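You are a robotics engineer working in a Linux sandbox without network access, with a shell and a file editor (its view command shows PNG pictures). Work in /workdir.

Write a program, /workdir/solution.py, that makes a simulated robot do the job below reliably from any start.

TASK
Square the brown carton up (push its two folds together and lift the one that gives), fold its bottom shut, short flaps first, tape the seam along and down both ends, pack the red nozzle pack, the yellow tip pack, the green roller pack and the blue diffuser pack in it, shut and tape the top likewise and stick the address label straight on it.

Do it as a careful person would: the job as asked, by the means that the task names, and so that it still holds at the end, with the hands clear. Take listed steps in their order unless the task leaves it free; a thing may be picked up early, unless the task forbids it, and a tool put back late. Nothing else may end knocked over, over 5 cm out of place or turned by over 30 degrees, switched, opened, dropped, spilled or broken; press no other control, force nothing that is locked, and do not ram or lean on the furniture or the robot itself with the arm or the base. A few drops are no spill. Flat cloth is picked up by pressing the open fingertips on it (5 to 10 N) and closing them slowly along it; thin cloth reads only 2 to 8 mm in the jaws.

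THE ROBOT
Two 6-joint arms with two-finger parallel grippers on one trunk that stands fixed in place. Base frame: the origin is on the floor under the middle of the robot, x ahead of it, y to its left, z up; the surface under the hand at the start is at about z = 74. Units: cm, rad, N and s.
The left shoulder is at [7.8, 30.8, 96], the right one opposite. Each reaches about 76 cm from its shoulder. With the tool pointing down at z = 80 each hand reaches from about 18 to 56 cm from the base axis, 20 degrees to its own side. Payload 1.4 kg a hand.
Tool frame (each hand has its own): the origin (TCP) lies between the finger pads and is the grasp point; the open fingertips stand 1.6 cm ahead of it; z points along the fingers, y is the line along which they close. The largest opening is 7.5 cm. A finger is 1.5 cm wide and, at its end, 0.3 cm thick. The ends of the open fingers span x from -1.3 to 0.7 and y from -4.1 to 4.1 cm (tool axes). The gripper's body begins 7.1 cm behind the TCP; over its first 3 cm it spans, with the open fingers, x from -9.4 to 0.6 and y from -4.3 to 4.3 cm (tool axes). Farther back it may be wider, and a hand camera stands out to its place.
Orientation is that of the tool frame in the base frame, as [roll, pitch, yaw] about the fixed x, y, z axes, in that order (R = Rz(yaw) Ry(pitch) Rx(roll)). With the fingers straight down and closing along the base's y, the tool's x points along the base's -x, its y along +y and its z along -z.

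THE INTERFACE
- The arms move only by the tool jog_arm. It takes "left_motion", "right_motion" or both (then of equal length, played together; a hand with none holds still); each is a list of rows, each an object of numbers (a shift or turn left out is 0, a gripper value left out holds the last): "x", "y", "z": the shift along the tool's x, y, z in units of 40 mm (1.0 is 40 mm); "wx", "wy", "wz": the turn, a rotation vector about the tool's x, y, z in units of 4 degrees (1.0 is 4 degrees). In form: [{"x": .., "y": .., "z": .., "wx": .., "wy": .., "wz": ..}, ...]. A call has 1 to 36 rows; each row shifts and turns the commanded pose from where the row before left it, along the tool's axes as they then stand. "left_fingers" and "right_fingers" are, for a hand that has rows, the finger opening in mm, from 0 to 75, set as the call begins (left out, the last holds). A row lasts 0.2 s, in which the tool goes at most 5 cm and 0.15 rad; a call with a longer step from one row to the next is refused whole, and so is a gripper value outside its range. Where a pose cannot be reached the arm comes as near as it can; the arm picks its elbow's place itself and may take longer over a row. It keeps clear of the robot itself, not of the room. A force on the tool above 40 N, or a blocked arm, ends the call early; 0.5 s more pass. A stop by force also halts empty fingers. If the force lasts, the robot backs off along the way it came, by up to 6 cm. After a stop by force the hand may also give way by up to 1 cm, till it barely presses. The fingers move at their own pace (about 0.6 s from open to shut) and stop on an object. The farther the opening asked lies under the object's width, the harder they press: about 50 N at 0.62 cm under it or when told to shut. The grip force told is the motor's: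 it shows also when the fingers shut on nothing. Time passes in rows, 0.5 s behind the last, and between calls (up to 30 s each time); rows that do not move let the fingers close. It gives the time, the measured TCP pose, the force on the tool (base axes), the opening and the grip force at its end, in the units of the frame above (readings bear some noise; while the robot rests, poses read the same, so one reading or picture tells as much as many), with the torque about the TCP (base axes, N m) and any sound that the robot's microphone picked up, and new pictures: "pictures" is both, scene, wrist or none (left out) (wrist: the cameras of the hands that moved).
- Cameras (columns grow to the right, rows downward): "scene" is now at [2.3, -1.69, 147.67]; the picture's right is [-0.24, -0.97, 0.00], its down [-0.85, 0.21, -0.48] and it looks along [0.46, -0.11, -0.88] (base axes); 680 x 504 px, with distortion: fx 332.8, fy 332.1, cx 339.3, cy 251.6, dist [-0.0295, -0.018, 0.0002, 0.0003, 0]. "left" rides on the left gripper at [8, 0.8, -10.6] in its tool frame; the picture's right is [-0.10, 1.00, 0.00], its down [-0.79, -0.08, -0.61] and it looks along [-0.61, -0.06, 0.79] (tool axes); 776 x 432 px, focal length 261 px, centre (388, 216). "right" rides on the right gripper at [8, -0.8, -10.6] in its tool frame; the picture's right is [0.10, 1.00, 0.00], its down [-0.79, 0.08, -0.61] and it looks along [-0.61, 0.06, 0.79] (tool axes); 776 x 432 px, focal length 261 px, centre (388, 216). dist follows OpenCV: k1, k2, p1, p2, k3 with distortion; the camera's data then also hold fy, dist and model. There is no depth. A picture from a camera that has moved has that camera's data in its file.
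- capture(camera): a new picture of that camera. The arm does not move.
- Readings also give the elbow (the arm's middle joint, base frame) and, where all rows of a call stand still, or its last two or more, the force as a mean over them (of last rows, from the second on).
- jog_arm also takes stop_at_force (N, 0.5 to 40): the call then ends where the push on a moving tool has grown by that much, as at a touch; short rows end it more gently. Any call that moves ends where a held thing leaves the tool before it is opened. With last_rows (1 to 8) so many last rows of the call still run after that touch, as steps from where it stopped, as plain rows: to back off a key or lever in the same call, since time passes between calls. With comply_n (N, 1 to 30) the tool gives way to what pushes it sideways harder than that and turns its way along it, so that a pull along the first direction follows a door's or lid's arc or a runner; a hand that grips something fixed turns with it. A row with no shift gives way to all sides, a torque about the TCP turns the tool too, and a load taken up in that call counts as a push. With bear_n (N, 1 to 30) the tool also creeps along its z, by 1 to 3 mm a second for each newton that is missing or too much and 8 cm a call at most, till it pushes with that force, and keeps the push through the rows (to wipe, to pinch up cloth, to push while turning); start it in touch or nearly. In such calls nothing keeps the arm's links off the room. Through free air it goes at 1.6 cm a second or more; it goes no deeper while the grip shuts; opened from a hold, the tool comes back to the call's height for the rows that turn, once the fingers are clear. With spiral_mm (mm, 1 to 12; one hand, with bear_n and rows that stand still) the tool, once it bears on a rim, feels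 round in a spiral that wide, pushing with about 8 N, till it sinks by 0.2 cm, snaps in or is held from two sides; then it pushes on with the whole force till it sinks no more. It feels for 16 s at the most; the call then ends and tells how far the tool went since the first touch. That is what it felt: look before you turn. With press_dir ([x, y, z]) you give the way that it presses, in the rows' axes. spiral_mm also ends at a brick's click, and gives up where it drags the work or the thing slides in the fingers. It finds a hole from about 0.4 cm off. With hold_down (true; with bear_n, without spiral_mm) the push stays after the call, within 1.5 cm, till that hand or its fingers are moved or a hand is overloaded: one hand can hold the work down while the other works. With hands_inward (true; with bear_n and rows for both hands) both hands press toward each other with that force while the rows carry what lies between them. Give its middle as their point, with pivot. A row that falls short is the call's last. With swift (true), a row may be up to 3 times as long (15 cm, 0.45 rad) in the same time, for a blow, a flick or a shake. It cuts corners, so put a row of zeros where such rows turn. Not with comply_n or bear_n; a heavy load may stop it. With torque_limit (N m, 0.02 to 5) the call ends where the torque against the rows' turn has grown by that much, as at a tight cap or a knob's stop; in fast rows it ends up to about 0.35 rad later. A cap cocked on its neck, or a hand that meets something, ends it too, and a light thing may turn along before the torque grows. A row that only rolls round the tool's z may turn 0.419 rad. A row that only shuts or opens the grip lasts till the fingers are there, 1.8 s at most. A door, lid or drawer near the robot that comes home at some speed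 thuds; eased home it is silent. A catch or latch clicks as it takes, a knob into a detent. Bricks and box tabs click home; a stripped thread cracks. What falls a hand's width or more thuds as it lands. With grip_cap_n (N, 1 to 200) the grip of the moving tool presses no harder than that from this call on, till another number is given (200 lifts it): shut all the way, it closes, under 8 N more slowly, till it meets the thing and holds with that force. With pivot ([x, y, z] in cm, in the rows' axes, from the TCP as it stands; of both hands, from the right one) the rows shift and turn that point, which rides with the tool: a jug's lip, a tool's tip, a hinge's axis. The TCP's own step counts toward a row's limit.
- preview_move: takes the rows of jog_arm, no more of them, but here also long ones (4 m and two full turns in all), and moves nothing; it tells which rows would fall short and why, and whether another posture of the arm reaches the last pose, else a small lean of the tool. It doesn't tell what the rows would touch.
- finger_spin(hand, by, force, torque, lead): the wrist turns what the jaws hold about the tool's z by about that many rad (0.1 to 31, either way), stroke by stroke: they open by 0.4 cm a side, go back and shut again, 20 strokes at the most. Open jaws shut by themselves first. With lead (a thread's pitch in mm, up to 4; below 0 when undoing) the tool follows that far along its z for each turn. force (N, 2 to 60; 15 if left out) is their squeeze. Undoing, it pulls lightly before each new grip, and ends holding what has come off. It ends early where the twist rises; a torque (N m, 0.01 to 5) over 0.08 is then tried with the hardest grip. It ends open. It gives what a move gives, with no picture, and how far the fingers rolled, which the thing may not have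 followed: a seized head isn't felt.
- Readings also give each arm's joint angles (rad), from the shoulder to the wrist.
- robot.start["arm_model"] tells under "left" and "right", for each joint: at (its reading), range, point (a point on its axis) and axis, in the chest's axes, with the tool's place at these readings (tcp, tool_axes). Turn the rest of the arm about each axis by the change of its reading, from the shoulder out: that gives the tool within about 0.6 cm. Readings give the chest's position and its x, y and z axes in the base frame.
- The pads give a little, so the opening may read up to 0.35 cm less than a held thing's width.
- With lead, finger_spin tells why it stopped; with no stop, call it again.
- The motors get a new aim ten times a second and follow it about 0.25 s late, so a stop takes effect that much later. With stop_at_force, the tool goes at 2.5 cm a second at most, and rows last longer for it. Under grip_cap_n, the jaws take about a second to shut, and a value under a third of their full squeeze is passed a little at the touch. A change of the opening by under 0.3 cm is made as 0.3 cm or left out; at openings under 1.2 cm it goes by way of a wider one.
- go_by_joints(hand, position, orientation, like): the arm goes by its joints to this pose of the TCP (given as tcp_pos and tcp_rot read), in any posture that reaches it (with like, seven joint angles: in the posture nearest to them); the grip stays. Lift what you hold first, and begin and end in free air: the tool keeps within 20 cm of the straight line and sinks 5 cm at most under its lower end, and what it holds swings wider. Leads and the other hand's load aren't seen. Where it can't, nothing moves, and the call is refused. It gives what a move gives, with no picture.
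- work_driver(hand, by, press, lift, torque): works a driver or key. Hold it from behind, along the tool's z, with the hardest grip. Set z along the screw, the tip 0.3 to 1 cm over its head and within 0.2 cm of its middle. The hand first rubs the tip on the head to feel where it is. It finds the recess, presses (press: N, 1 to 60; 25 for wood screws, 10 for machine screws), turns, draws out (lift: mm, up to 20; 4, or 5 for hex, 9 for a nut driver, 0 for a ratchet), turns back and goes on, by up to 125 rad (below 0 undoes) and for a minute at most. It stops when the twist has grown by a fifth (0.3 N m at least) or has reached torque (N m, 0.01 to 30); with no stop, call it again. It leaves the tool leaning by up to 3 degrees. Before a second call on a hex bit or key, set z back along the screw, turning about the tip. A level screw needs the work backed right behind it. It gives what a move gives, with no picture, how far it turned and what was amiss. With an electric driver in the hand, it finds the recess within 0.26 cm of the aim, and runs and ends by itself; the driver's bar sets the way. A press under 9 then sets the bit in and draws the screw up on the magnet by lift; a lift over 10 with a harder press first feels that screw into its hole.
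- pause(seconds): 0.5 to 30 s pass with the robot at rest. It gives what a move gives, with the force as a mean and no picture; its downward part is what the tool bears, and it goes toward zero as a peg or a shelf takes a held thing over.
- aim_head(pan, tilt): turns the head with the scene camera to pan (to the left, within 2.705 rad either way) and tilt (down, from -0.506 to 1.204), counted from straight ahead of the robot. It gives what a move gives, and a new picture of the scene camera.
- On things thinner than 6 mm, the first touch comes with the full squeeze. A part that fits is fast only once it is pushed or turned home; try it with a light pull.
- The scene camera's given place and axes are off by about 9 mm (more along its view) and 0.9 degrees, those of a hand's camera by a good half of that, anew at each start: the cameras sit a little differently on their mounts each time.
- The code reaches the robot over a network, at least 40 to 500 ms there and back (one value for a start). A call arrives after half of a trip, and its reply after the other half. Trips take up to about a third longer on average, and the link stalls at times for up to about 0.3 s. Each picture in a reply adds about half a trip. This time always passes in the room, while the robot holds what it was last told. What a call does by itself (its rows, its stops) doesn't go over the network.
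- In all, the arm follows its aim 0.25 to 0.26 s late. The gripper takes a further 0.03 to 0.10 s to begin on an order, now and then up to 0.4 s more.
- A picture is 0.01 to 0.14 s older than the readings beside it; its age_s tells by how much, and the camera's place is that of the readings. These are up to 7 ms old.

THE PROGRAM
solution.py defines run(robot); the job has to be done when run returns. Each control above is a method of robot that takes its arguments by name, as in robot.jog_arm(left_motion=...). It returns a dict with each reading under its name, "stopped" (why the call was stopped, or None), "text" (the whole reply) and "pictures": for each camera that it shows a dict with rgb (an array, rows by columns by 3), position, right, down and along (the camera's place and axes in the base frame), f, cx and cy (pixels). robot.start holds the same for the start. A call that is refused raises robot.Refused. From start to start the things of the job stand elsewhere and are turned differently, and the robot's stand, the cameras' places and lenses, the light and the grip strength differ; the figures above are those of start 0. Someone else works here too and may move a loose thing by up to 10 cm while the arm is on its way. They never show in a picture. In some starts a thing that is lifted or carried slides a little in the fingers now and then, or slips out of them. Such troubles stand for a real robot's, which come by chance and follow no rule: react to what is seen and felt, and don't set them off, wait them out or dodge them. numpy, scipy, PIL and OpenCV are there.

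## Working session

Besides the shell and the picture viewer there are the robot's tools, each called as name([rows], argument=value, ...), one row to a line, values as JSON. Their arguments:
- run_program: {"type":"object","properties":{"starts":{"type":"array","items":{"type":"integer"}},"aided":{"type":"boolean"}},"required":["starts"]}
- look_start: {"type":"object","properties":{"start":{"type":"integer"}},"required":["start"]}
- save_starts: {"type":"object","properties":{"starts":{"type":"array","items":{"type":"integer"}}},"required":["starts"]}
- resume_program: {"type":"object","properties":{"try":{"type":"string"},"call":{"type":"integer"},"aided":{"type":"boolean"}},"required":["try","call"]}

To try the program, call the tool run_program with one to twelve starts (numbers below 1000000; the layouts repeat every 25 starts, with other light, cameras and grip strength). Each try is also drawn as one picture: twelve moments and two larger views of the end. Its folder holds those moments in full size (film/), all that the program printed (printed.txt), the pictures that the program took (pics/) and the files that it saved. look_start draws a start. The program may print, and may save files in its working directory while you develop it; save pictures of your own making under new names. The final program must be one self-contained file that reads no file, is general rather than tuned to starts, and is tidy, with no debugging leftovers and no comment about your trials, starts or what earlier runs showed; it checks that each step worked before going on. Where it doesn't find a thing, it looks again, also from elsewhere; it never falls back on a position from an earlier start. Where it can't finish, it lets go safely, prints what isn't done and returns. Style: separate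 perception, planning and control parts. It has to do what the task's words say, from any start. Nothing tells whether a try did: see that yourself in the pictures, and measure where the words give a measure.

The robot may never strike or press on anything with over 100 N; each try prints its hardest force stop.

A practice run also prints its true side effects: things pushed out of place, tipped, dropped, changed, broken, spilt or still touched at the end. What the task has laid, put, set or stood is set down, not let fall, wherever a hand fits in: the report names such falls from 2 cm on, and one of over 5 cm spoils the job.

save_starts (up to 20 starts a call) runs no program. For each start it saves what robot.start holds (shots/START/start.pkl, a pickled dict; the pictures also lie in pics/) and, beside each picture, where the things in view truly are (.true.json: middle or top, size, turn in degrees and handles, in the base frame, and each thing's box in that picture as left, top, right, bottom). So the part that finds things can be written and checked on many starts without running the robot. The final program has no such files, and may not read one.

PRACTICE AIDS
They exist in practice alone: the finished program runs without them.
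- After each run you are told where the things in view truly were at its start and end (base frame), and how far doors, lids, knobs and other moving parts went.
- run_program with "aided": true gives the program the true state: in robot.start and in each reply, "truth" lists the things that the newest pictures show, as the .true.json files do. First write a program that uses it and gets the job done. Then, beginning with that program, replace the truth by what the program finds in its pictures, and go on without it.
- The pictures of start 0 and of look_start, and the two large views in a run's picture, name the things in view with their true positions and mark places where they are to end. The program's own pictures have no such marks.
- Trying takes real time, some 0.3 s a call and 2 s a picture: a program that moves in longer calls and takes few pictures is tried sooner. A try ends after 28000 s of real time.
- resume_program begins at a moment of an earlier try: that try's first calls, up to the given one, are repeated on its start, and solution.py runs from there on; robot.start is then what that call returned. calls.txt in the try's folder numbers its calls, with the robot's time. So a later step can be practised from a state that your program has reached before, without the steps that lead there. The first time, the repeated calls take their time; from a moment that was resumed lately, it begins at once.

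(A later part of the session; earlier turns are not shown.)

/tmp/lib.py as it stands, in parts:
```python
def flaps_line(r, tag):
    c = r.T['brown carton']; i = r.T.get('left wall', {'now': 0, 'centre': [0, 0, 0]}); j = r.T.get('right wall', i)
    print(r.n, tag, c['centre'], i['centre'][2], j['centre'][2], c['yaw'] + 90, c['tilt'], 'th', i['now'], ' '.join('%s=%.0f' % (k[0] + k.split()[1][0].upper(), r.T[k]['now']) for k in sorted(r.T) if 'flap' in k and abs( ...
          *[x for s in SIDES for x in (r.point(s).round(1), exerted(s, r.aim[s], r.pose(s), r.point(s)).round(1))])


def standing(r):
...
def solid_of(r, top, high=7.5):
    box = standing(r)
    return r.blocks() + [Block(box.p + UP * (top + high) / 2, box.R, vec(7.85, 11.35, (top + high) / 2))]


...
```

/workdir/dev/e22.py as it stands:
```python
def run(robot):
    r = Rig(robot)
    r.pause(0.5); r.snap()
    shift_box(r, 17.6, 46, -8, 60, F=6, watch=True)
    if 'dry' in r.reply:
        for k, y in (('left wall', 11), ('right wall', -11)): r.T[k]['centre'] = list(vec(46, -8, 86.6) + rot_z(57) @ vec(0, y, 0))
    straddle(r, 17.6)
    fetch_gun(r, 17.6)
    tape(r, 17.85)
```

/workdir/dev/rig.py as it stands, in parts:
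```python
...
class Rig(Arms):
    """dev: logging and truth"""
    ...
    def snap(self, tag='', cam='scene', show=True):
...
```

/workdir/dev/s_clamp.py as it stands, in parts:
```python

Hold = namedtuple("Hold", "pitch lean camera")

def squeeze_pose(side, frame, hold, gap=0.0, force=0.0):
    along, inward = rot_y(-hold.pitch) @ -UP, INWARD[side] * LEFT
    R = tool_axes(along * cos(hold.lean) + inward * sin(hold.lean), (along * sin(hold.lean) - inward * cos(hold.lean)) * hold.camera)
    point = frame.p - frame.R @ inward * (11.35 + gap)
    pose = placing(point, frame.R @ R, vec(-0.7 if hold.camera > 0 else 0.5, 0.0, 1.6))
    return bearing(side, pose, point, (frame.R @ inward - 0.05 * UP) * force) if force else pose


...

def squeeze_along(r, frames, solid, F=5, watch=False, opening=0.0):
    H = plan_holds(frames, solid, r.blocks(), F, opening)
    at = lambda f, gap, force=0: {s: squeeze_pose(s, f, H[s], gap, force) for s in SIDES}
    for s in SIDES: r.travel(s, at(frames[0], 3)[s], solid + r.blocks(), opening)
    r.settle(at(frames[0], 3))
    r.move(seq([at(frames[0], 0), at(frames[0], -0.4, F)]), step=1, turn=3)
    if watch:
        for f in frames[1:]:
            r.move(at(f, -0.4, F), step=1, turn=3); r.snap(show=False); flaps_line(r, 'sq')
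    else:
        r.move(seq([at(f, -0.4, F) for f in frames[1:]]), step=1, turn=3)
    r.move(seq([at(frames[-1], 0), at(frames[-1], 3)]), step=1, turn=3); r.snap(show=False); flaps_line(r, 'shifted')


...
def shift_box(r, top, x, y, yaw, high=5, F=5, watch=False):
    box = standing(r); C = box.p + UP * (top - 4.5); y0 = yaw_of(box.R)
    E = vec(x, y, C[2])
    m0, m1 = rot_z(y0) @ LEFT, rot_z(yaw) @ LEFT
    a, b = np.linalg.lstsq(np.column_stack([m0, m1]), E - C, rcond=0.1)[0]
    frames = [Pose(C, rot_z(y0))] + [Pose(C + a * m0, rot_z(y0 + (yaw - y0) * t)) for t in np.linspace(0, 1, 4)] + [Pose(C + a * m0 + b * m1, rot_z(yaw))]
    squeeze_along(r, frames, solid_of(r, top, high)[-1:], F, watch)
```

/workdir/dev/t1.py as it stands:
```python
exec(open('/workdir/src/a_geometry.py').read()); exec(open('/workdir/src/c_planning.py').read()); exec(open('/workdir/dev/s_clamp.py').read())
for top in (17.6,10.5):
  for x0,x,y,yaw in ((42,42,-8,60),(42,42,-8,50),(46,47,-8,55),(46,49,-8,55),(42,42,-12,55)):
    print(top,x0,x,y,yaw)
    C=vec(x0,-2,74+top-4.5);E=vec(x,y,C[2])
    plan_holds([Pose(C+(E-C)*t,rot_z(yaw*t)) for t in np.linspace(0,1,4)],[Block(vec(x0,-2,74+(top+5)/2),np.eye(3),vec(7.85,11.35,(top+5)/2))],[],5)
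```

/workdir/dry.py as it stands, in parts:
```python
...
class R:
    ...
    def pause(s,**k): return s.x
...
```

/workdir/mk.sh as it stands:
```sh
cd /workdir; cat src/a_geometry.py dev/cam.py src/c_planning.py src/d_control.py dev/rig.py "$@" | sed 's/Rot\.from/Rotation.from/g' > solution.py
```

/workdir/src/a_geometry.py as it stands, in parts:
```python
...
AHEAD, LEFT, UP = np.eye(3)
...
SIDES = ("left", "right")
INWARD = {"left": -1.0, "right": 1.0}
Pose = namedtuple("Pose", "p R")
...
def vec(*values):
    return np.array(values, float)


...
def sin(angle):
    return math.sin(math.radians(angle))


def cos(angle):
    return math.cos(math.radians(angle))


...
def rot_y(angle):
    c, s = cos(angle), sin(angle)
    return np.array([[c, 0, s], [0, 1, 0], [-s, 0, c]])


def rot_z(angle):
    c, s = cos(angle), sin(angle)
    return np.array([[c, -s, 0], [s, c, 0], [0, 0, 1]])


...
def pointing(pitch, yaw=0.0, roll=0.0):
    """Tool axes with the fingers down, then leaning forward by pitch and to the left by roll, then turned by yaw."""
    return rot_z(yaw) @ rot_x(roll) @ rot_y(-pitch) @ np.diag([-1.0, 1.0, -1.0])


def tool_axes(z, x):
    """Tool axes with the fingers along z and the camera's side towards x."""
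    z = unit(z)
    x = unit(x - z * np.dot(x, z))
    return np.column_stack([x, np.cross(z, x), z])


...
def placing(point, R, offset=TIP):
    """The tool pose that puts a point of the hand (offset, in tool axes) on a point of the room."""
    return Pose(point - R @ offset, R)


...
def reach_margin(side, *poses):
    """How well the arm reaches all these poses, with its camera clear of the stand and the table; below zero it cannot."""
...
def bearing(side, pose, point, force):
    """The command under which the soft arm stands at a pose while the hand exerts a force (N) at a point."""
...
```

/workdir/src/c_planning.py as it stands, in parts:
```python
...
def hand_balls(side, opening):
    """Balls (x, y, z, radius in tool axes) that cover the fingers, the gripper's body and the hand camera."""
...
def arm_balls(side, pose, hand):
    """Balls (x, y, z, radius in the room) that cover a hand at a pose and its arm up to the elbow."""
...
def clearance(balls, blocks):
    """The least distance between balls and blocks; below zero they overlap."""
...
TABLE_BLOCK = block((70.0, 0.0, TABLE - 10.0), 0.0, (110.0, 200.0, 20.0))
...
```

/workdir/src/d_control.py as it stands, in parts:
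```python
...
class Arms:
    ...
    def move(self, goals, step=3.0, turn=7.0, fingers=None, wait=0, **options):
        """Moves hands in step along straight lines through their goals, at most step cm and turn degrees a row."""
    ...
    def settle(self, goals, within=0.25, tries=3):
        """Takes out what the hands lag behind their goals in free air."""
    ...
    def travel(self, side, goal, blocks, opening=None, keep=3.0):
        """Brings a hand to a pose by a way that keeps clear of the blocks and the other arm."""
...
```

resume_program(try="050_start5", call=156, aided=true)

```text
start 5: the program crashed; ended at 369 s after 37 calls; force stops 0; side effects: pk carton back bottom is still touched; pk carton front bottom is still touched; pk gun is still touched; picture: runs/061_start5/film.png
truly, at the start (base frame, cm): brown carton middle [43.0, -13.4, 74.2], turned -96.0 degrees; red nozzle pack middle [39.0, 21.1, 75.5], turned -96.0 degrees; brown carton inside top [38.5, -13.0, 81.8], turned -96.0 degrees; yellow tip pack middle [34.0, 10.4, 75.4], turned -117.0 degrees; green roller pack middle [51.1, 8.7, 75.6], turned 92.0 degrees; blue diffuser pack middle [47.7, 25.8, 75.5], turned -115.0 degrees; address label middle [67.2, 13.6, 81.5], turned -99.0 degrees; brown carton left bottom flap middle [34.9, -9.1, 74.8], turned to 0.0 degrees (shut 90.0, open 0.0); brown carton front bottom flap middle [34.1, -12.5, 74.2], turned to 0.0 degrees (shut 90.0, open 0.0); brown carton left wall middle [43.3, -9.9, 74.8], turned to 2.0 degrees (shut 90.0, open 0.0); brown carton back bottom flap middle [32.7, -27.5, 75.1], turned to 0.0 degrees (shut 90.0, open 0.0); brown carton back wall middle [41.5, -28.3, 75.1], turned to 178.0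 degrees (shut 90.0, open 0.0); brown carton left top flap middle [51.8, -10.7, 74.8], turned to 0.0 degrees (shut 90.0, open 0.0); brown carton front top flap middle [51.8, -14.3, 74.2], turned to 0.0 degrees (shut 90.0, open 0.0); brown carton back top flap middle [50.4, -29.2, 75.1], turned to 0.0 degrees (shut 90.0, open 0.0); red tape gun middle [56.8, -42.5, 76.9], turned 15.0 degrees
truly, at the end (base frame, cm): brown carton middle [44.5, -10.4, 86.6], turned -29.0 degrees; red nozzle pack middle [46.7, 44.9, 75.5], turned 2.0 degrees; yellow tip pack middle [56.4, 34.1, 75.4], turned -1.0 degrees; address label middle [67.2, 13.6, 81.5], turned -99.0 degrees; brown carton left bottom flap middle [42.1, -0.4, 91.3], turned to 90.0 degrees (shut 90.0, open 0.0); brown carton back bottom flap middle [50.7, -0.7, 91.7], turned to 90.3 degrees (shut 90.0, open 0.0); brown carton front bottom flap middle [46.4, -7.1, 91.7], turned to 90.3 degrees (shut 90.0, open 0.0); red tape gun middle [69.5, -18.7, 103.3], turned 106.0 degrees; brown carton left wall middle [38.8, 1.6, 86.6], turned to 87.4 degrees (shut 90.0, open 0.0); brown carton back wall middle [52.6, 2.6, 86.6], turned to 92.6 degrees (shut 90.0, open 0.0); brown carton right bottom flap middle [55.0, -7.4, 91.3], turned to 90.1 degrees (shut 90.0, open 0.0); brown carton left top flap middle [38.8, 1.6, 78.1], turned to -0.0 degrees (shut 90.0, open 0.0); brown carton front top flap middle [44.6, -10.3, 77.8], turned to 1.9 degrees (shut 90.0, open 0.0); label feeder middle [69.8, 13.2, 77.7], turned -99.0 degrees; carton leaflet middle [88.4, -24.9, 87.3], turned -90.0 degrees
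truly, parts that move: brown carton left bottom flap turns from 90 (shut) to 0 (open) degrees: 0 at the start, 0 to 90 on the way, 90 at the end; brown carton front bottom flap turns from 90 (shut) to 0 (open) degrees: 0 at the start, 0 to 90.3 on the way, 90.3 at the end; brown carton left wall turns from 90 (shut) to 0 (open) degrees: 2 at the start, 2 to 87.9 on the way, 87.4 at the end; brown carton back bottom flap turns from 90 (shut) to 0 (open) degrees: 0 at the start, 0 to 90.3 on the way, 90.3 at the end; brown carton back wall turns from 90 (shut) to 0 (open) degrees: 178 at the start, 92.1 to 178 on the way, 92.6 at the end; brown carton left top flap turns from 90 (shut) to 0 (open) degrees: 0 at the start, 0 to 0 on the way, -0 at the end; brown carton front top flap turns from 90 (shut) to 0 (open) degrees: 0 at the start, -0.2 to 2 on the way, 1.9 at the end; brown carton back top flap turns from 90 (shut) to 0 (open) degrees: 0 at the start, -0.3 to 1.9 on the way, -0.3 at the end
.7] [ 2.2 -5.3 -0.3] [ 46.8 -16.6  87.1] [-0.7  6.5  1.1]
13 sq [39.8, -7.7, 86.6] 86.6 86.6 40.0 90 th 87.4 bB=53 fB=53 lB=89 rB=90 [35.6  3.2 86.7] [ 3.5 -4.2 -0.3] [ 50.1 -14.8  87. ] [-3.2  5.8  0.1]
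15 sq [41.0, -8.2, 86.6] 86.6 86.6 58.0 90 th 87.4 bB=52 fB=53 lB=89 rB=90 [33.3  0.7 86.7] [ 2.7 -3.1 -0.3] [ 52.7 -12.   86.9] [-4.4  5.2  0.3]
17 sq [44.6, -10.2, 86.6] 86.6 86.6 61.0 90 th 87.4 bB=52 fB=53 lB=89 rB=90 [36.6 -1.6 86.8] [ 4.6 -3.  -0.6] [ 56.1 -13.9  87. ] [-3.   5.3  0.6]
19 shifted [44.6, -10.2, 86.6] 86.6 86.6 61.0 90 th 87.4 bB=52 fB=53 lB=89 rB=90 [33.7 -0.3 86.7] [-1.8  0.4 -0.1] [ 59.1 -15.5  87.3] [4.2 2.6 0.5]
23 hold 3 [44.6, -10.2, 86.6] 86.6 86.6 61.0 90 th 87.4 bB=68 fB=66 lB=89 rB=90 [45.6 -1.7 94.3] [ 0.2 -0.3 -6.2] [ 59.1 -15.6  87.3] [3.7 2.4 0.5]
25 hold 1.5 [44.6, -10.2, 86.6] 86.6 86.6 61.0 90 th 87.4 bB=90 fB=86 lB=90 rB=90 [45.2 -1.7 92.4] [  0.4   0.2 -13.7] [ 59.1 -15.6  87.3] [3.7 2.4 0.5]
27 hold 0.3 [44.6, -10.2, 86.6] 86.6 86.6 61.0 90 th 87.4 bB=90 fB=88 lB=90 rB=90 [45.  -1.6 91.9] [  2.5  -1.5 -22.9] [ 59.1 -15.6  87.3] [3.7 2.4 0.5]
29 narrow [44.5, -10.4, 86.6] 86.6 86.6 61.0 90 th 87.4 bB=90 fB=90 lB=90 rB=90 [45.4 -0.9 91.8] [  1.9  -2.1 -22.8] [ 59.1 -15.6  87.3] [3.7 2.4 0.5]
gun [56.8, -42.5, 76.9] 15.0 turn 22
#33 r [ 51.8 -46.1  76.2] e [ 0.3 -0.6  0.4] [-0. -1. -1.] F [-0.7  0.1  1. ] g 2.18 
{'name': 'red tape gun', 'centre': [53.3, -40.3, 84.0], 'size': [30.7, 12.5, 5.8], 'yaw': 40.0, 'tilt': 5, 'foot_top_z': [79.6, 88.4], 'handles': [[47.2, -47.7, 84.7]]}
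!! unreachable #36 right 30 31 -0.03 [ 0.03  1.12  0.24  0.5   0.51 -0.17]
#37 NOT WHOLE None ['right hand out of reach, approached as far as the arm can: row 12 (row 12: the arm is stretched; short by 2.1 cm and 0.035 rad)']
Traceback (most recent call last):
  File "solution.py", line 755, in run
    tape(r, 17.85)
    ~~~~^^^^^^^^^^
  File "solution.py", line 706, in tape
    r.travel('right', gun_pose(box, -16, top - 5, -10), solid_of(r, top, 0)); r.snap(show=False); gun_line(r, box, 'ready')
    ~~~~~~~~^^^^^^^^^^^^^^^^^^^^^^^^^^^^^^^^^^^^^^^^^^^^^^^^^^^^^^^^^^^^^^^^
  File "solution.py", line 407, in travel
    raise Trouble(f"the {side} hand was stopped on its way")
<run_path>.Trouble: the right hand was stopped on its way
```

```bash
cd /workdir; cut -c1-165 runs/061_start5/printed.txt | sed -n 4,9p; grep -A8 "^hold" runs/061_start5/printed.txt | cut -c1-165
```

```text
9 sq [34.9, -5.9, 86.6] 86.6 86.6 5.0 90 th 87.4 bB=53 fB=53 lB=89 rB=90 [42.5  5.3 86.7] [ 1.3 -6.7 -0.7] [ 43.1 -17.4  86.7] [-2.1  4.3  1.3]
11 sq [37.0, -7.4, 86.6] 86.6 86.6 21.0 90 th 87.4 bB=53 fB=53 lB=89 rB=90 [39.   4.9 86.7] [ 2.2 -5.3 -0.3] [ 46.8 -16.6  87.1] [-0.7  6.5  1.1]
13 sq [39.8, -7.7, 86.6] 86.6 86.6 40.0 90 th 87.4 bB=53 fB=53 lB=89 rB=90 [35.6  3.2 86.7] [ 3.5 -4.2 -0.3] [ 50.1 -14.8  87. ] [-3.2  5.8  0.1]
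15 sq [41.0, -8.2, 86.6] 86.6 86.6 58.0 90 th 87.4 bB=52 fB=53 lB=89 rB=90 [33.3  0.7 86.7] [ 2.7 -3.1 -0.3] [ 52.7 -12.   86.9] [-4.4  5.2  0.3]
17 sq [44.6, -10.2, 86.6] 86.6 86.6 61.0 90 th 87.4 bB=52 fB=53 lB=89 rB=90 [36.6 -1.6 86.8] [ 4.6 -3.  -0.6] [ 56.1 -13.9  87. ] [-3.   5.3  0.6]
19 shifted [44.6, -10.2, 86.6] 86.6 86.6 61.0 90 th 87.4 bB=52 fB=53 lB=89 rB=90 [33.7 -0.3 86.7] [-1.8  0.4 -0.1] [ 59.1 -15.5  87.3] [4.2 2.6 0.5]
```

```bash
cd /workdir; cat > dev/e23.py <<'E'
def run(robot):
    r = Rig(robot)
    r.pause(0.5); r.snap()
    box = standing(r); C = box.p + UP * 13; F = 8
    H = {s: Hold(50, 60, 1) for s in SIDES}
    at = lambda d, yaw=0, gap=-0.4, force=F: {s: squeeze_pose(s, Pose(C + d, box.R @ rot_z(yaw)), H[s], gap, force) for s in SIDES}
    O = vec(0, 0, 0)
    for s in SIDES: r.travel(s, at(O, 0, 3, 0)[s], solid_of(r, 17.6, 5), 0.0)
    r.settle(at(O, 0, 3, 0))
    def go(tag, *a):
        r.move(at(*a), step=1, turn=3); r.snap(show=False); flaps_line(r, tag)
    go('touch', O, 0, 0, 0); go('press', O)
    go('x+5', vec(5, 0, 0)); go('x0', O); go('yaw20', O, 20); go('yaw0', O, 0); go('yaw-20', O, -20); go('yaw0', O, 0)
    go('z+2', vec(0, 0, 2.5)); r.pause(2); r.snap(show=False); flaps_line(r, 'wait'); go('z+2 yaw20', vec(0, 0, 2.5), 20); go('z0', O, 20)
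E
cat dev/s_fold.py dev/s_clamp.py dev/s_tape.py > /tmp/lib.py; ./mk.sh /tmp/lib.py dev/e23.py; ./dry.py 5 54 2 2>&1 | grep -E '!!|rror|Trouble|Hold'
```

```text
!! unreachable #13 right 0 1 -0.26 [ 0.07  0.57  1.95  0.5   0.27 -2.32]
!! unreachable #25 right 0 1 -0.26 [ 0.07  0.51  1.92  0.59  0.27 -2.32]
!! unreachable #27 right 0 1 -0.26 [ 0.07  0.57  1.95  0.5   0.27 -2.32]
```

```bash
cd /workdir; sed -i "s/H = {s: Hold(50, 60, 1) for s in SIDES}/H = {'left': Hold(40, 60, 1), 'right': Hold(20, 56, 1)}/; s/O, 20)/O, 15)/g; s/O, -20)/O, -15)/; s/2.5), 20)/2.5), 15)/" dev/e23.py; ./mk.sh /tmp/lib.py dev/e23.py; ./dry.py 5 54 2 2>&1 | grep -E '!!|rror|Trouble|Hold'
```

```text
(no output)
```

resume_program(try="050_start5", call=156, aided=true)

```text
start 5: the program ran to its end; ended at 333 s after 29 calls; force stops 0; side effects: pk carton right is still touched; pk carton left is still touched; picture: runs/062_start5/film.png
truly, at the start (base frame, cm): brown carton middle [43.0, -13.4, 74.2], turned -96.0 degrees; red nozzle pack middle [39.0, 21.1, 75.5], turned -96.0 degrees; brown carton inside top [38.5, -13.0, 81.8], turned -96.0 degrees; yellow tip pack middle [34.0, 10.4, 75.4], turned -117.0 degrees; green roller pack middle [51.1, 8.7, 75.6], turned 92.0 degrees; blue diffuser pack middle [47.7, 25.8, 75.5], turned -115.0 degrees; address label middle [67.2, 13.6, 81.5], turned -99.0 degrees; brown carton left bottom flap middle [34.9, -9.1, 74.8], turned to 0.0 degrees (shut 90.0, open 0.0); brown carton front bottom flap middle [34.1, -12.5, 74.2], turned to 0.0 degrees (shut 90.0, open 0.0); brown carton left wall middle [43.3, -9.9, 74.8], turned to 2.0 degrees (shut 90.0, open 0.0); brown carton back bottom flap middle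 [32.7, -27.5, 75.1], turned to 0.0 degrees (shut 90.0, open 0.0); brown carton back wall middle [41.5, -28.3, 75.1], turned to 178.0 degrees (shut 90.0, open 0.0); brown carton left top flap middle [51.8, -10.7, 74.8], turned to 0.0 degrees (shut 90.0, open 0.0); brown carton front top flap middle [51.8, -14.3, 74.2], turned to 0.0 degrees (shut 90.0, open 0.0); brown carton back top flap middle [50.4, -29.2, 75.1], turned to 0.0 degrees (shut 90.0, open 0.0); red tape gun middle [56.8, -42.5, 76.9], turned 15.0 degrees
truly, at the end (base frame, cm): brown carton middle [36.5, -4.2, 86.6], turned -70.0 degrees; red nozzle pack middle [46.7, 44.9, 75.5], turned 2.0 degrees; yellow tip pack middle [56.4, 34.1, 75.4], turned -1.0 degrees; blue diffuser pack middle [55.5, 44.7, 75.5], turned -175.0 degrees; address label middle [67.2, 13.6, 81.5], turned -99.0 degrees; brown carton left wall middle [39.9, 8.7, 86.6], turned to 87.4 degrees (shut 90.0, open 0.0); brown carton right wall middle [47.7, -12.3, 86.6], turned to 87.4 degrees (shut 90.0, open 0.0); brown carton right bottom flap middle [46.5, -8.7, 91.3], turned to 89.7 degrees (shut 90.0, open 0.0); brown carton left bottom flap middle [41.1, 5.0, 91.4], turned to 88.8 degrees (shut 90.0, open 0.0); brown carton left top flap middle [39.9, 8.7, 78.2], turned to -0.0 degrees (shut 90.0, open 0.0); brown carton right top flap middle [47.7, -12.3, 78.2], turned to -0.0 degrees (shut 90.0, open 0.0); brown carton front bottom flap middle [39.3, -3.2, 94.0], turned to 52.5 degrees (shut 90.0, open 0.0); brown carton back bottom flap middle [48.3, -0.5, 94.0], turned to 52.5 degrees (shut 90.0, open 0.0); brown carton back wall middle [51.1, 0.6, 86.6], turned to 92.6 degrees (shut 90.0, open 0.0); brown carton front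 top flap middle [36.5, -4.2, 77.8], turned to -0.0 degrees (shut 90.0, open 0.0); brown carton back top flap middle [51.1, 0.5, 77.8], turned to 1.1 degrees (shut 90.0, open 0.0)
truly, parts that move: brown carton left bottom flap turns from 90 (shut) to 0 (open) degrees: 0 at the start, 0 to 88.8 on the way, 88.8 at the end; brown carton front bottom flap turns from 90 (shut) to 0 (open) degrees: 0 at the start, 0 to 52.8 on the way, 52.5 at the end; brown carton left wall turns from 90 (shut) to 0 (open) degrees: 2 at the start, 2 to 87.9 on the way, 87.4 at the end; brown carton back bottom flap turns from 90 (shut) to 0 (open) degrees: 0 at the start, 0 to 52.7 on the way, 52.5 at the end; brown carton back wall turns from 90 (shut) to 0 (open) degrees: 178 at the start, 92.1 to 178 on the way, 92.6 at the end; brown carton left top flap turns from 90 (shut) to 0 (open) degrees: 0 at the start, 0 to 0 on the way, -0 at the end; brown carton front top flap turns from 90 (shut) to 0 (open) degrees: 0 at the start, 0 to 0 on the way, -0 at the end; brown carton back top flap turns from 90 (shut) to 0 (open) degrees: 0 at the start, 0 to 1.9 on the way, 1.1 at the end
  #2  ([34.7, -2.4, 86.6], -88.0, 90) bB=53 bT=2 fB=53 lB=89 th=88 rB=90
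7 touch [34.7, -2.4, 86.6] 86.6 86.6 2.0 90 th 87.9 bB=53 fB=53 lB=89 rB=90 [42.3  9.4 86.8] [ 2.4 -2.9 -1.8] [ 43.4 -14.3  86.5] [ 0.4  0.7 -0.4]
9 press [34.9, -2.6, 86.6] 86.6 86.6 5.0 90 th 87.4 bB=53 fB=53 lB=89 rB=90 [42.3  8.7 86.9] [ 2.4 -9.3 -2.6] [ 43.1 -13.8  86.7] [ 1.7  9.3 -2.4]
11 x+5 [35.0, -2.9, 86.6] 86.6 86.6 6.0 90 th 87.4 bB=53 fB=53 lB=89 rB=90 [47.1  8.8 86.4] [-0.  -7.5 -0.4] [ 47.9 -13.7  86.6] [ 0.2  8.1 -1.1]
13 x0 [35.1, -2.8, 86.6] 86.6 86.6 7.0 90 th 87.4 bB=53 fB=53 lB=89 rB=90 [42.2  8.6 86.3] [-0.1 -5.9  0.6] [ 43.3 -13.8  86.5] [ 0.5  7.9 -0.8]
15 yaw20 [36.8, -3.9, 86.6] 86.6 86.6 19.0 90 th 87.4 bB=53 fB=53 lB=89 rB=90 [39.4  8.3 86.4] [-0.  -5.1  1.3] [ 45.7 -13.3  86.4] [-1.6  8.1 -0.8]
17 yaw0 [35.5, -3.1, 86.6] 86.6 86.6 10.0 90 th 87.4 bB=52 fB=52 lB=89 rB=90 [41.7  8.6 86.5] [ 2.8 -9.9 -2. ] [ 43.4 -13.8  86.6] [ 0.3  8.2 -1. ]
19 yaw-20 [33.4, -1.0, 86.6] 86.6 86.6 -5.0 90 th 87.4 bB=52 fB=52 lB=89 rB=90 [44.8  8.3 86.5] [-1.1 -8.1 -0.7] [ 40.7 -13.8  86.8] [ 1.8  8.  -0.7]
21 yaw0 [34.3, -2.5, 86.6] 86.6 86.6 5.0 90 th 87.4 bB=52 fB=52 lB=89 rB=90 [42.2  8.7 86.6] [ 0.8 -7.9 -1.1] [ 42.8 -13.8  86.4] [ 0.3  8.4 -0.9]
23 z+2 [34.4, -2.6, 86.6] 86.6 86.6 5.0 90 th 87.4 bB=52 fB=52 lB=89 rB=90 [42.   8.8 88.9] [ 0.9 -8.1 -1.5] [ 42.8 -13.8  88.6] [-0.4  7.1  0.3]
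25 wait [34.4, -2.6, 86.6] 86.6 86.6 5.0 90 th 87.4 bB=52 fB=52 lB=89 rB=90 [42.   8.7 88.9] [ 0.8 -8.  -1.3] [ 42.8 -13.8  88.6] [-0.4  7.2  0.3]
27 z+2 yaw20 [36.4, -4.1, 86.6] 86.6 86.6 20.0 90 th 87.4 bB=52 fB=52 lB=89 rB=90 [39.3  8.3 89. ] [ 2.2 -6.8 -0.9] [ 45.8 -13.2  89.1] [-1.7  8.5 -0.9]
29 z0 [36.5, -4.2, 86.6] 86.6 86.6 20.0 90 th 87.4 bB=52 fB=52 lB=89 rB=90 [39.4  8.3 86.8] [ 2.6 -7.2 -0.2] [ 45.9 -13.3  86.5] [-1.6  8.6 -0.8]
```

```bash
cd /workdir; cat > dev/e24.py <<'E'
def run(robot):
    r = Rig(robot)
    r.pause(0.5); r.snap()
    F = 8; O = vec(0, 0, 0)
    def side_face(s, frame, gap, force):
        inward = frame.R @ LEFT * INWARD[s]; point = frame.p - inward * (11.35 + gap)
        return bearing(s, placing(point, frame.R @ pointing(15, 0, 30 * INWARD[s]), vec(0, -0.3 * -INWARD[s] * -1, 1.6)), point, inward * force)
    ways = [('tips', 7.0, lambda s, f, g, force: squeeze_pose(s, f, Hold(50, 80, 1), g, force)), ('closed tips', 0.0, lambda s, f, g, force: squeeze_pose(s, f, Hold(50, 80, 1), g, force)), ('side', 0.0, side_face)]
    for name, opening, how in ways:
        box = standing(r); C = box.p + UP * 13; box = Pose(box.p, np.eye(3))
        at = lambda d, gap=-0.4, force=F: {s: how(s, Pose(C + d, box.R), gap, force) for s in SIDES}
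        for s in SIDES: r.travel(s, at(O, 3, 0)[s], solid_of(r, 17.6, 5), opening)
        def go(tag, *a):
            r.move(at(*a), step=1, turn=3); r.snap(show=False); flaps_line(r, tag)
        go(name, O); go('x+3', vec(3, 0, 0)); go('z+2', vec(0, 0, 2.5)); go('z0', O)
        r.move(at(O, 3, 0))
E
./mk.sh /tmp/lib.py dev/e24.py; ./dry.py 5 54 2 2>&1 | grep -E '!!|rror|Trouble|Hold'; grep -n -i -A12 "def drag" dev/*.py | head -40
```

```text
!! unreachable #4 right 44 45 -0.37 [-0.13  0.54  2.17  0.4   0.11 -2.43]
!! unreachable #14 right 0 1 -0.37 [-0.13  0.54  2.17  0.4   0.11 -2.43]
!! unreachable #16 right 0 1 -0.37 [-0.13  0.54  2.17  0.4   0.11 -2.43]
!! unreachable #25 right 0 1 -0.37 [-0.13  0.54  2.17  0.4   0.11 -2.43]
```

```bash
cd /workdir; sed -i "s/Hold(50, 80, 1)/Hold(15, 77, 1)/g" dev/e24.py; ./mk.sh /tmp/lib.py dev/e24.py; ./dry.py 5 54 2 2>&1 | grep -E '!!|rror|Trouble|Hold'; grep -n -i "drag" dev/*.py | head; grep -l -i drag runs/*/printed.txt
```

```text
!! unreachable #4 right 38 39 -0.0 [-0.11  0.6   1.91  0.85  0.22 -2.06]
!! unreachable #14 right 0 1 -0.0 [-0.11  0.6   1.91  0.85  0.22 -2.06]
!! unreachable #16 right 0 1 -0.0 [-0.11  0.6   1.91  0.85  0.22 -2.06]
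!! unreachable #25 right 0 1 -0.0 [-0.11  0.6   1.91  0.85  0.22 -2.06]
```

resume_program(try="050_start5", call=156, aided=true)

```text
start 5: the program ran to its end; ended at 342 s after 35 calls; force stops 0; side effects: none; picture: runs/063_start5/film.png
truly, at the start (base frame, cm): brown carton middle [43.0, -13.4, 74.2], turned -96.0 degrees; red nozzle pack middle [39.0, 21.1, 75.5], turned -96.0 degrees; brown carton inside top [38.5, -13.0, 81.8], turned -96.0 degrees; yellow tip pack middle [34.0, 10.4, 75.4], turned -117.0 degrees; green roller pack middle [51.1, 8.7, 75.6], turned 92.0 degrees; blue diffuser pack middle [47.7, 25.8, 75.5], turned -115.0 degrees; address label middle [67.2, 13.6, 81.5], turned -99.0 degrees; brown carton left bottom flap middle [34.9, -9.1, 74.8], turned to 0.0 degrees (shut 90.0, open 0.0); brown carton front bottom flap middle [34.1, -12.5, 74.2], turned to 0.0 degrees (shut 90.0, open 0.0); brown carton left wall middle [43.3, -9.9, 74.8], turned to 2.0 degrees (shut 90.0, open 0.0); brown carton back bottom flap middle [32.7, -27.5, 75.1], turned to 0.0 degrees (shut 90.0, open 0.0); brown carton back wall middle [41.5, -28.3, 75.1], turned to 178.0 degrees (shut 90.0, open 0.0); brown carton left top flap middle [51.8, -10.7, 74.8], turned to 0.0 degrees (shut 90.0, open 0.0); brown carton front top flap middle [51.8, -14.3, 74.2], turned to 0.0 degrees (shut 90.0, open 0.0); brown carton back top flap middle [50.4, -29.2, 75.1], turned to 0.0 degrees (shut 90.0, open 0.0); red tape gun middle [56.8, -42.5, 76.9], turned 15.0 degrees
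truly, at the end (base frame, cm): brown carton middle [35.5, -2.4, 86.6], turned -86.0 degrees; red nozzle pack middle [46.7, 44.9, 75.5], turned 2.0 degrees; yellow tip pack middle [56.4, 34.1, 75.4], turned -1.0 degrees; green roller pack middle [36.5, 44.6, 75.6], turned -177.0 degrees; blue diffuser pack middle [55.5, 44.7, 75.5], turned -175.0 degrees; address label middle [67.2, 13.6, 81.5], turned -99.0 degrees; brown carton right wall middle [44.0, -13.3, 86.6], turned to 87.4 degrees (shut 90.0, open 0.0); brown carton left wall middle [42.3, 9.0, 86.6], turned to 87.4 degrees (shut 90.0, open 0.0); brown carton right bottom flap middle [43.9, -9.5, 91.3], turned to 89.7 degrees (shut 90.0, open 0.0); brown carton left bottom flap middle [42.5, 5.2, 91.4], turned to 88.8 degrees (shut 90.0, open 0.0); brown carton right top flap middle [44.0, -13.3, 78.2], turned to -0.0 degrees (shut 90.0, open 0.0); brown carton front bottom flap middle [38.5, -2.2, 94.0], turned to 52.6 degrees (shut 90.0, open 0.0); brown carton back bottom flap middle [47.8, -2.1, 94.0], turned to 52.5 degrees (shut 90.0, open 0.0); brown carton back wall middle [50.9, -1.9, 86.6], turned to 92.6 degrees (shut 90.0, open 0.0); brown carton front top flap middle [35.5, -2.4, 77.8], turned to 0.5 degrees (shut 90.0, open 0.0); label feeder middle [69.8, 13.2, 77.7], turned -99.0 degrees
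truly, parts that move: brown carton left bottom flap turns from 90 (shut) to 0 (open) degrees: 0 at the start, 0 to 88.8 on the way, 88.8 at the end; brown carton front bottom flap turns from 90 (shut) to 0 (open) degrees: 0 at the start, 0 to 52.8 on the way, 52.6 at the end; brown carton left wall turns from 90 (shut) to 0 (open) degrees: 2 at the start, 2 to 87.9 on the way, 87.4 at the end; brown carton back bottom flap turns from 90 (shut) to 0 (open) degrees: 0 at the start, 0 to 52.7 on the way, 52.5 at the end; brown carton back wall turns from 90 (shut) to 0 (open) degrees: 178 at the start, 92.1 to 178 on the way, 92.6 at the end; brown carton left top flap turns from 90 (shut) to 0 (open) degrees: 0 at the start, 0 to 0 on the way, -0 at the end; brown carton front top flap turns from 90 (shut) to 0 (open) degrees: 0 at the start, -0.7 to 0.5 on the way, 0.5 at the end; brown carton back top flap turns from 90 (shut) to 0 (open) degrees: 0 at the start, 0 to 8.7 on the way, 1.1 at the end
  #2  ([34.7, -2.4, 86.6], -88.0, 90) bB=53 bT=2 fB=53 lB=89 th=88 rB=90
6 tips [35.0, -2.4, 86.6] 86.6 86.6 3.0 90 th 87.7 bB=53 fB=53 lB=89 rB=90 [42.2  8.5 87.1] [ 0.7 -9.1 -3.1] [ 42.8 -13.7  86.8] [ 2.1 10.3 -2.4]
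8 x+3 [38.0, -2.4, 86.6] 86.6 86.6 3.0 90 th 87.4 bB=53 fB=53 lB=89 rB=90 [45.1  8.4 87.1] [ 0.7 -8.8 -2.2] [ 45.8 -13.7  86.8] [ 0.6  9.4 -1.8]
10 z+2 [35.1, -2.3, 88.9] 87.9 87.9 3.0 97 th 87.6 bB=53 fB=53 lB=89 rB=90 [42.3  8.6 88.8] [ 0.8 -7.9 -1. ] [ 42.8 -13.6  88.8] [ 1.2  8.7 -1.1]
12 z0 [35.7, -2.3, 87.4] 87.0 87.0 3.0 93 th 87.5 bB=53 bT=9 fB=53 lB=89 rB=90 [42.9  8.5 87.8] [ 0.9 -9.7 -3.3] [ 43.5 -13.6  87.5] [ 0.1  9.9 -2.3]
17 closed tips [35.3, -2.1, 86.6] 86.6 86.6 3.0 90 th 87.4 bB=52 fB=53 lB=89 rB=90 [42.4  8.8 86.9] [ 1.1 -9.2 -2.9] [ 42.9 -13.3  86.7] [ 1.2  9.  -1.9]
19 x+3 [38.2, -2.3, 86.6] 86.6 86.6 4.0 90 th 87.4 bB=52 fB=53 lB=89 rB=90 [45.2  8.7 86.9] [ 0.4 -8.3 -2.3] [ 45.9 -13.4  86.7] [-0.7  8.5 -1.1]
21 z+2 [35.3, -2.1, 88.6] 88.3 88.3 3.0 91 th 87.4 bB=52 fB=53 lB=89 rB=90 [42.5  8.8 88.7] [ 0.1 -7.5 -0.6] [ 42.9 -13.4  88.7] [ 0.2  8.  -0.4]
23 z0 [35.5, -2.1, 86.6] 86.6 86.6 3.0 90 th 87.4 bB=52 fB=53 lB=89 rB=90 [42.7  8.8 86.9] [ 0.1 -8.6 -1.6] [ 43.1 -13.4  86.7] [ 1.4 10.1 -1.3]
28 side [35.7, -2.3, 86.6] 86.6 86.6 3.0 90 th 87.4 bB=52 fB=53 lB=89 rB=90 [43.3  8.8 88.1] [ 0.9 -9.7 -4.1] [ 43.3 -13.2  87.8] [ 1.5 10.3 -3.9]
30 x+3 [38.4, -2.6, 86.6] 86.6 86.6 5.0 90 th 87.4 bB=52 bT=3 fB=53 lB=89 rB=90 [45.7  8.7 88. ] [ 0.6 -9.5 -3.3] [ 46.3 -13.3  87.8] [ 1.7 10.7 -3.6]
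32 z+2 [35.7, -2.5, 88.2] 88.1 88.1 4.0 90 th 87.4 bB=52 fB=53 lB=89 rB=90 [43.1  8.8 89.6] [-0.3 -8.1  0. ] [ 43.5 -13.3  89.6] [ 0.7  9.4 -0.6]
34 z0 [35.7, -2.4, 86.6] 86.6 86.6 4.0 90 th 87.4 bB=52 fB=53 lB=89 rB=90 [43.   8.8 88. ] [  1.2 -11.   -4. ] [ 43.5 -13.2  87.8] [ 1.7 11.3 -3.5]
```

```bash
cd /workdir; cat dev/e11.py | head -70
```

```text
def run(robot):
    r = Rig(robot)
    r.note(robot.start); r.snap()
    r.quiet=True
    GAP=0.5
    OL=A(0,0.3,1.6); OR=A(0,-GAP/2-0.3,1.6)
    tipof=lambda s: r.pose(s)[0]+r.pose(s)[1]@(OL if s=='left' else OR)
    C0=A(45,-0.4,74); Rc=rot_z(-13); d=Rc@A(0,1,0)
    RL=lambda roll: Rc@rot_z(25)@rot([1,0,0],-roll)@pitched(0,0); RR=Rc@rot_z(-25)@rot([1,0,0],40)@pitched(0,0)
    L=lambda p,roll=28: tip(p,RL(roll),OL); Rt=lambda p: tip(p,RR,OR)
    a=C0+Rc@A(-0.6,12.2,-0.2); c=C0+Rc@A(-0.5,-25.6,-0.1)
    def show(tag,cc):
        x=r.snap(show=False); t=r.T['brown carton']
        print('  #',r.n,tag,'lw',r.T['left wall']['now'],'tilt',t['tilt'],Rc.T@(A(*t['centre'])-C0),t['yaw'],'R',Rc.T@(tipof('right')-cc),r.last['right_contact_force'],r.last['stopped'])
    def arc(th,rad=15):
        t=math.radians(th); return c+d*(15-rad*math.cos(t))+UP*(rad*math.sin(t)-0.5)
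    def at(th,F,down=0):
        cc=arc(th); return loaded('right',Rt(cc),[(cc,unit(cc-a)*F+UP*down)])
    def back(top):
        r.go(right=[at(t,0,1) for t in range(top-8,104,-8)],step=1.2,turn=3)
        r.go(right=[Rt(arc(t,15.3)) for t in (100,90,80,70,60)],step=1.2,turn=3); show('rest',arc(60))
    def again(top):
        r.go(left=L(a+d*0.5,45),right=Rt(arc(60)),step=2)
        r.go(right=[at(t,2) for t in (70,80,90,100)]+[at(110,1.5,1)],step=1.2,turn=3)
        ts=list(range(118,top+1,8))
        r.go(left=[L(a+d*(t-110)*0.33+UP*0.4,50) for t in ts],right=[at(t,0.5,2) for t in ts],step=1.2,turn=3); show(top,arc(top))
    robot.pause(seconds=20); show('held',arc(133))
    back(133)
    again(142); back(142)
    again(150); back(150)
    robot.pause(seconds=20); show('later',arc(60))
```

```bash
cd /workdir; python3 - <<'E'
s=open('dev/s_clamp.py').read()
a=s.index("Hold = named"); b=s.index("def squeeze_along")
s=s[:a]+'''Hold = namedtuple("Hold", "pitch lean")


def squeeze_pose(side, frame, hold, gap=0.0, force=0.0, load=0.0):
    forward, inward = rot_y(-hold.pitch), INWARD[side] * LEFT
    R = tool_axes(forward @ -UP * cos(hold.lean) + inward * sin(hold.lean), forward @ -AHEAD)
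    point = frame.p - frame.R @ inward * (11.35 + gap)
    pose = placing(point, frame.R @ R, vec(0.0, 0.3 * INWARD[side], 1.6))
    return bearing(side, pose, point, frame.R @ inward * force + UP * load) if force else pose


def plan_holds(frames, solid, blocks, F, opening):
    holds = {}
    for s in SIDES:
        best = []; hand = hand_balls(s, opening)
        for lean in (24, 30, 40, 50, 60):
            for pitch in range(-30, 100, 10):
                h = Hold(pitch, lean)
                poses = [squeeze_pose(s, f, h, 0, F) for f in frames] + [squeeze_pose(s, f, h, 3) for f in (frames[0], frames[-1])]
                m = reach_margin(s, *poses)
                if m < -0.3: continue
                balls = arm_balls(s, squeeze_pose(s, frames[0], h), hand)
                room = min([clearance(balls[balls[:, 3] > 0], solid) + 1] + [clearance(arm_balls(s, p, hand), blocks + [TABLE_BLOCK]) for p in poses])
                best.append((round(min(m, 0.2, (room - 1.0) / 10), 3) - 0.0005 * abs(lean - 40) - 0.0001 * abs(pitch - 30), round(m, 2), round(float(room), 1), h))
        holds[s] = max(best)[-1]
        print(s, max(best))
    return holds


'''+s[b:]
a=s.index("    m0, m1 ="); b=s.index("    squeeze_along(r, frames, solid_of")
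s=s[:a]+"    frames = [Pose(C + (E - C) * t, rot_z(y0 + (yaw - y0) * t)) for t in np.linspace(0, 1, 4)]\n"+s[b:]
open('dev/s_clamp.py','w').write(s)
s=open('dev/t1.py').read().replace("[],5)","[],5,0)")
open('dev/t1.py','w').write(s)
E
python3 dev/t1.py | sed 's/np.float64//g' | paste - - -;  sed -i 's/46, -8, 60/44.5, -8, 57/; s/vec(46, -8, 86.6)/vec(44.5, -8, 86.6)/' dev/e22.py; cat dev/s_fold.py dev/s_clamp.py dev/s_tape.py > /tmp/lib.py; ./mk.sh /tmp/lib.py dev/e22.py; ./dry.py 5 54 2 2>&1 | grep -E '!!|rror|Trouble|Hold|^hold'
```

```text
17.6 42 42 -8 60	left (0.199, (0.2), 4.0, Hold(pitch=20, lean=40))	right ((0.11699999999999999), (0.15), 2.3, Hold(pitch=70, lean=30))
17.6 42 42 -8 50	left (0.199, 0.37, 4.0, Hold(pitch=20, lean=40))	right ((0.12), 0.16, 2.3, Hold(pitch=40, lean=30))
17.6 46 47 -8 55	left (0.2, 0.36, 4.0, Hold(pitch=30, lean=40))	right ((0.074), (0.08), 2.4, Hold(pitch=80, lean=30))
17.6 46 49 -8 55	left (0.2, 0.49, 4.0, Hold(pitch=30, lean=40))	right ((0.035), (0.1), 1.5, Hold(pitch=80, lean=24))
17.6 42 42 -12 55	left (0.199, (0.3), 4.0, Hold(pitch=20, lean=40))	right ((0.118), (0.15), 2.3, Hold(pitch=60, lean=30))
10.5 42 42 -8 60	left ((0.127), (0.16), 2.3, Hold(pitch=0, lean=30))	right (0.036, 0.04, 2.3, Hold(pitch=50, lean=30))
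10.5 42 42 -8 50	left (0.196, 0.27, 4.0, Hold(pitch=-10, lean=40))	right ((0.12), 0.28, 2.3, Hold(pitch=40, lean=30))
10.5 46 47 -8 55	left (0.199, 0.21, 4.0, Hold(pitch=20, lean=40))	right ((0.007999999999999998), 0.09, 1.2, Hold(pitch=50, lean=24))
10.5 46 49 -8 55	left (0.2, 0.34, 4.0, Hold(pitch=30, lean=40))	right ((0.006999999999999998), (0.03), 1.2, Hold(pitch=60, lean=24))
10.5 42 42 -12 55	left ((0.18), (0.18), 4.0, Hold(pitch=-10, lean=40))	right ((0.119), 0.17, 2.3, Hold(pitch=50, lean=30))
left (0.2, 0.24, 4.0, Hold(pitch=30, lean=40))
right (0.10899999999999999, 0.12, 2.3, Hold(pitch=70, lean=30))
hold (np.float64(4.2), 0.21, 3, -5, 50, -85)
```

resume_program(try="050_start5", call=156, aided=true)

```text
start 5: the program ran to its end; ended at 432 s after 100 calls; force stops 0; side effects: pk carton back bottom is still touched; pk gun is still touched; picture: runs/064_start5/film.png
truly, at the start (base frame, cm): brown carton middle [43.0, -13.4, 74.2], turned -96.0 degrees; red nozzle pack middle [39.0, 21.1, 75.5], turned -96.0 degrees; brown carton inside top [38.5, -13.0, 81.8], turned -96.0 degrees; yellow tip pack middle [34.0, 10.4, 75.4], turned -117.0 degrees; green roller pack middle [51.1, 8.7, 75.6], turned 92.0 degrees; blue diffuser pack middle [47.7, 25.8, 75.5], turned -115.0 degrees; address label middle [67.2, 13.6, 81.5], turned -99.0 degrees; brown carton left bottom flap middle [34.9, -9.1, 74.8], turned to 0.0 degrees (shut 90.0, open 0.0); brown carton front bottom flap middle [34.1, -12.5, 74.2], turned to 0.0 degrees (shut 90.0, open 0.0); brown carton left wall middle [43.3, -9.9, 74.8], turned to 2.0 degrees (shut 90.0, open 0.0); brown carton back bottom flap middle [32.7, -27.5, 75.1], turned to 0.0 degrees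 (shut 90.0, open 0.0); brown carton back wall middle [41.5, -28.3, 75.1], turned to 178.0 degrees (shut 90.0, open 0.0); brown carton left top flap middle [51.8, -10.7, 74.8], turned to 0.0 degrees (shut 90.0, open 0.0); brown carton front top flap middle [51.8, -14.3, 74.2], turned to 0.0 degrees (shut 90.0, open 0.0); brown carton back top flap middle [50.4, -29.2, 75.1], turned to 0.0 degrees (shut 90.0, open 0.0); red tape gun middle [56.8, -42.5, 76.9], turned 15.0 degrees
truly, at the end (base frame, cm): brown carton middle [46.0, -18.0, 86.6], turned -32.0 degrees; red nozzle pack middle [46.7, 44.9, 75.5], turned 2.0 degrees; brown carton inside top [50.1, -11.5, 91.1], turned -32.0 degrees; green roller pack middle [36.5, 44.6, 75.6], turned -177.0 degrees; address label middle [67.2, 13.6, 81.5], turned -99.0 degrees; brown carton back bottom flap middle [51.8, -8.0, 91.7], turned to 90.2 degrees (shut 90.0, open 0.0); brown carton left bottom flap middle [43.8, -7.4, 91.3], turned to 89.9 degrees (shut 90.0, open 0.0); brown carton back wall middle [53.8, -4.8, 86.6], turned to 88.5 degrees (shut 90.0, open 0.0); brown carton front bottom flap middle [48.0, -14.8, 91.7], turned to 90.2 degrees (shut 90.0, open 0.0); red tape gun middle [30.7, 2.8, 101.2], turned -44.0 degrees; brown carton left wall middle [40.5, -5.4, 86.6], turned to 91.5 degrees (shut 90.0, open 0.0); brown carton back top flap middle [53.8, -4.8, 77.8], turned to 0.1 degrees (shut 90.0, open 0.0); brown carton front top flap middle [46.0, -18.0, 77.8], turned to 0.6 degrees (shut 90.0, open 0.0); label feeder middle [69.8, 13.2, 77.7], turned -99.0 degrees; carton leaflet middle [88.4, -24.9, 87.3], turned -90.0 degrees
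truly, parts that move: brown carton left bottom flap turns from 90 (shut) to 0 (open) degrees: 0 at the start, 0 to 90.4 on the way, 89.9 at the end; brown carton front bottom flap turns from 90 (shut) to 0 (open) degrees: 0 at the start, 0 to 90.3 on the way, 90.2 at the end; brown carton left wall turns from 90 (shut) to 0 (open) degrees: 2 at the start, 2 to 92 on the way, 91.5 at the end; brown carton back bottom flap turns from 90 (shut) to 0 (open) degrees: 0 at the start, 0 to 90.3 on the way, 90.2 at the end; brown carton back wall turns from 90 (shut) to 0 (open) degrees: 178 at the start, 88 to 178 on the way, 88.5 at the end; brown carton left top flap turns from 90 (shut) to 0 (open) degrees: 0 at the start, 0 to 0 on the way, -0 at the end; brown carton front top flap turns from 90 (shut) to 0 (open) degrees: 0 at the start, -0.8 to 1.8 on the way, 0.6 at the end; brown carton back top flap turns from 90 (shut) to 0 (open) degrees: 0 at the start, -1 to 1.9 on the way, 0.1 at the end
 90 bB=90 fB=90 F [-1.8  3.1 -4.6]  
64 10.5 19.1 (0, -7) true [-0.3  8.6 19.1] off [ 0.6 -1.4  1.3] lam 62 roll 1 yaw -1 box [45.7 -8.4] -36.0 90 bB=90 fB=90 F [-1.2  3.  -4.9]  
66 11.0 19.1 (0, -7) true [-0.2  9.  19. ] off [ 0.7 -1.5  1.3] lam 62 roll 1 yaw -1 box [45.7 -8.4] -36.0 90 bB=90 fB=90 F [-2.2  4.1 -4.1]  
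68 11.5 19.1 (0, -7) true [-0.3  9.6 19.1] off [ 0.6 -1.4  1.4] lam 62 roll 1 yaw -1 box [45.7 -8.4] -36.0 90 bB=90 fB=90 F [-2.5  4.2 -4.2]  
70 12.0 19.1 (0, -7) true [-0.3  9.8 19.2] off [ 0.5 -1.6  1.5] lam 63 roll 1 yaw -1 box [45.7 -8.4] -36.0 90 bB=90 fB=90 F [-1.9  3.5 -5. ]  
72 12.5 19.1 (0, -7) true [-0.4 10.5 19.1] off [ 0.4 -1.5  1.4] lam 63 roll 1 yaw -1 box [45.7 -8.4] -36.0 90 bB=90 fB=90 F [-1.7  3.4 -5.2]  
74 13.0 19.1 (0, -7) true [-0.3 11.  19.1] off [ 0.6 -1.4  1.3] lam 63 roll 2 yaw -1 box [45.7 -8.4] -36.0 90 bB=90 fB=90 F [-1.7  3.6 -4.8]  
76 13.5 19.1 (0, -7) true [-0.3 11.4 19.1] off [ 0.6 -1.5  1.3] lam 63 roll 2 yaw -1 box [45.7 -8.4] -36.0 90 bB=90 fB=90 F [-1.8  3.5 -5. ]  
78 14.0 19.1 (0, -7) true [-0.  14.4 15.5] off [ 0.6 -1.2  0.8] lam 57 roll 2 yaw -0 box [45.7 -8.4] -36.0 90 bB=90 fB=90 F [-0.9  1.  -1.7]  
80 12.6 15.5 (-5, 0) true [-1.1  8.3 18.5] off [ 0.6 -0.9  1.2] lam 67 roll 1 yaw -4 box [ 48.9 -11. ] -32.0 90 bB=90 fB=90 F [-1.8  1.9 -0.5]  
83 12.6 14.9 (-5, 0) true [-0.9  8.1 18.3] off [ 0.6 -0.9  1.3] lam 67 roll 0 yaw -4 box [ 49.1 -11.1] -32.0 90 bB=90 fB=90 F [-1.2  0.6 -2. ]  
85 12.6 11.9 (-5, 0) true [-1.1  7.5 14.3] off [ 0.5 -1.   1.2] lam 68 roll 2 yaw -4 box [ 50.3 -11.7] -32.0 90 bB=90 fB=90 F [-2.6  3.5  0.2]  
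88 12.6 10.9 (-4, 0) true [-0.4  7.5 12.2] off [ 0.6 -1.2  0.8] lam 57 roll 1 yaw -4 box [ 50.3 -11.7] -32.0 90 bB=90 fB=90 F [-2.5  3.5  1.3]  
90 12.6 10.9 (-3, 0) true [ 0.1  8.2 11.9] off [ 0.5 -1.3  0.6] lam 45 roll 0 yaw -3 box [ 50.3 -11.7] -32.0 90 bB=90 fB=90 F [-1.4  2.1  1. ]  
93 13.0 10.9 (-3, 0) true [ 1.   8.3 11.9] off [ 0.5 -1.4  0.3] lam 36 roll -1 yaw -3 box [ 50.3 -11.7] -32.0 90 bB=90 fB=90 F [-0.9  1.7  0.9]  
96 17.0 10.9 (0, 0) true [ 1.7 15.5 11.4] off [ 0.4 -1.7  0.1] lam 32 roll -1 yaw -0 box [ 50.3 -11.7] -32.0 90 bB=90 fB=90 F [ 0.5  0.7 -0.8]  
#98 NOT WHOLE None ['right hand out of reach, approached as far as the arm can: row 3 (row 3: the arm would meet the other arm; short by 0.7 cm and 0.0 rad)']
99 19.0 20.9 (0, 0) true [-0.7 15.1 12.6] off [ 0.4 -1.7 -0. ] lam 33 roll 4 yaw -1 box [ 50.3 -11.7] -32.0 90 bB=90 fB=90 F [ 0.1 -0.6 -5.3]
```

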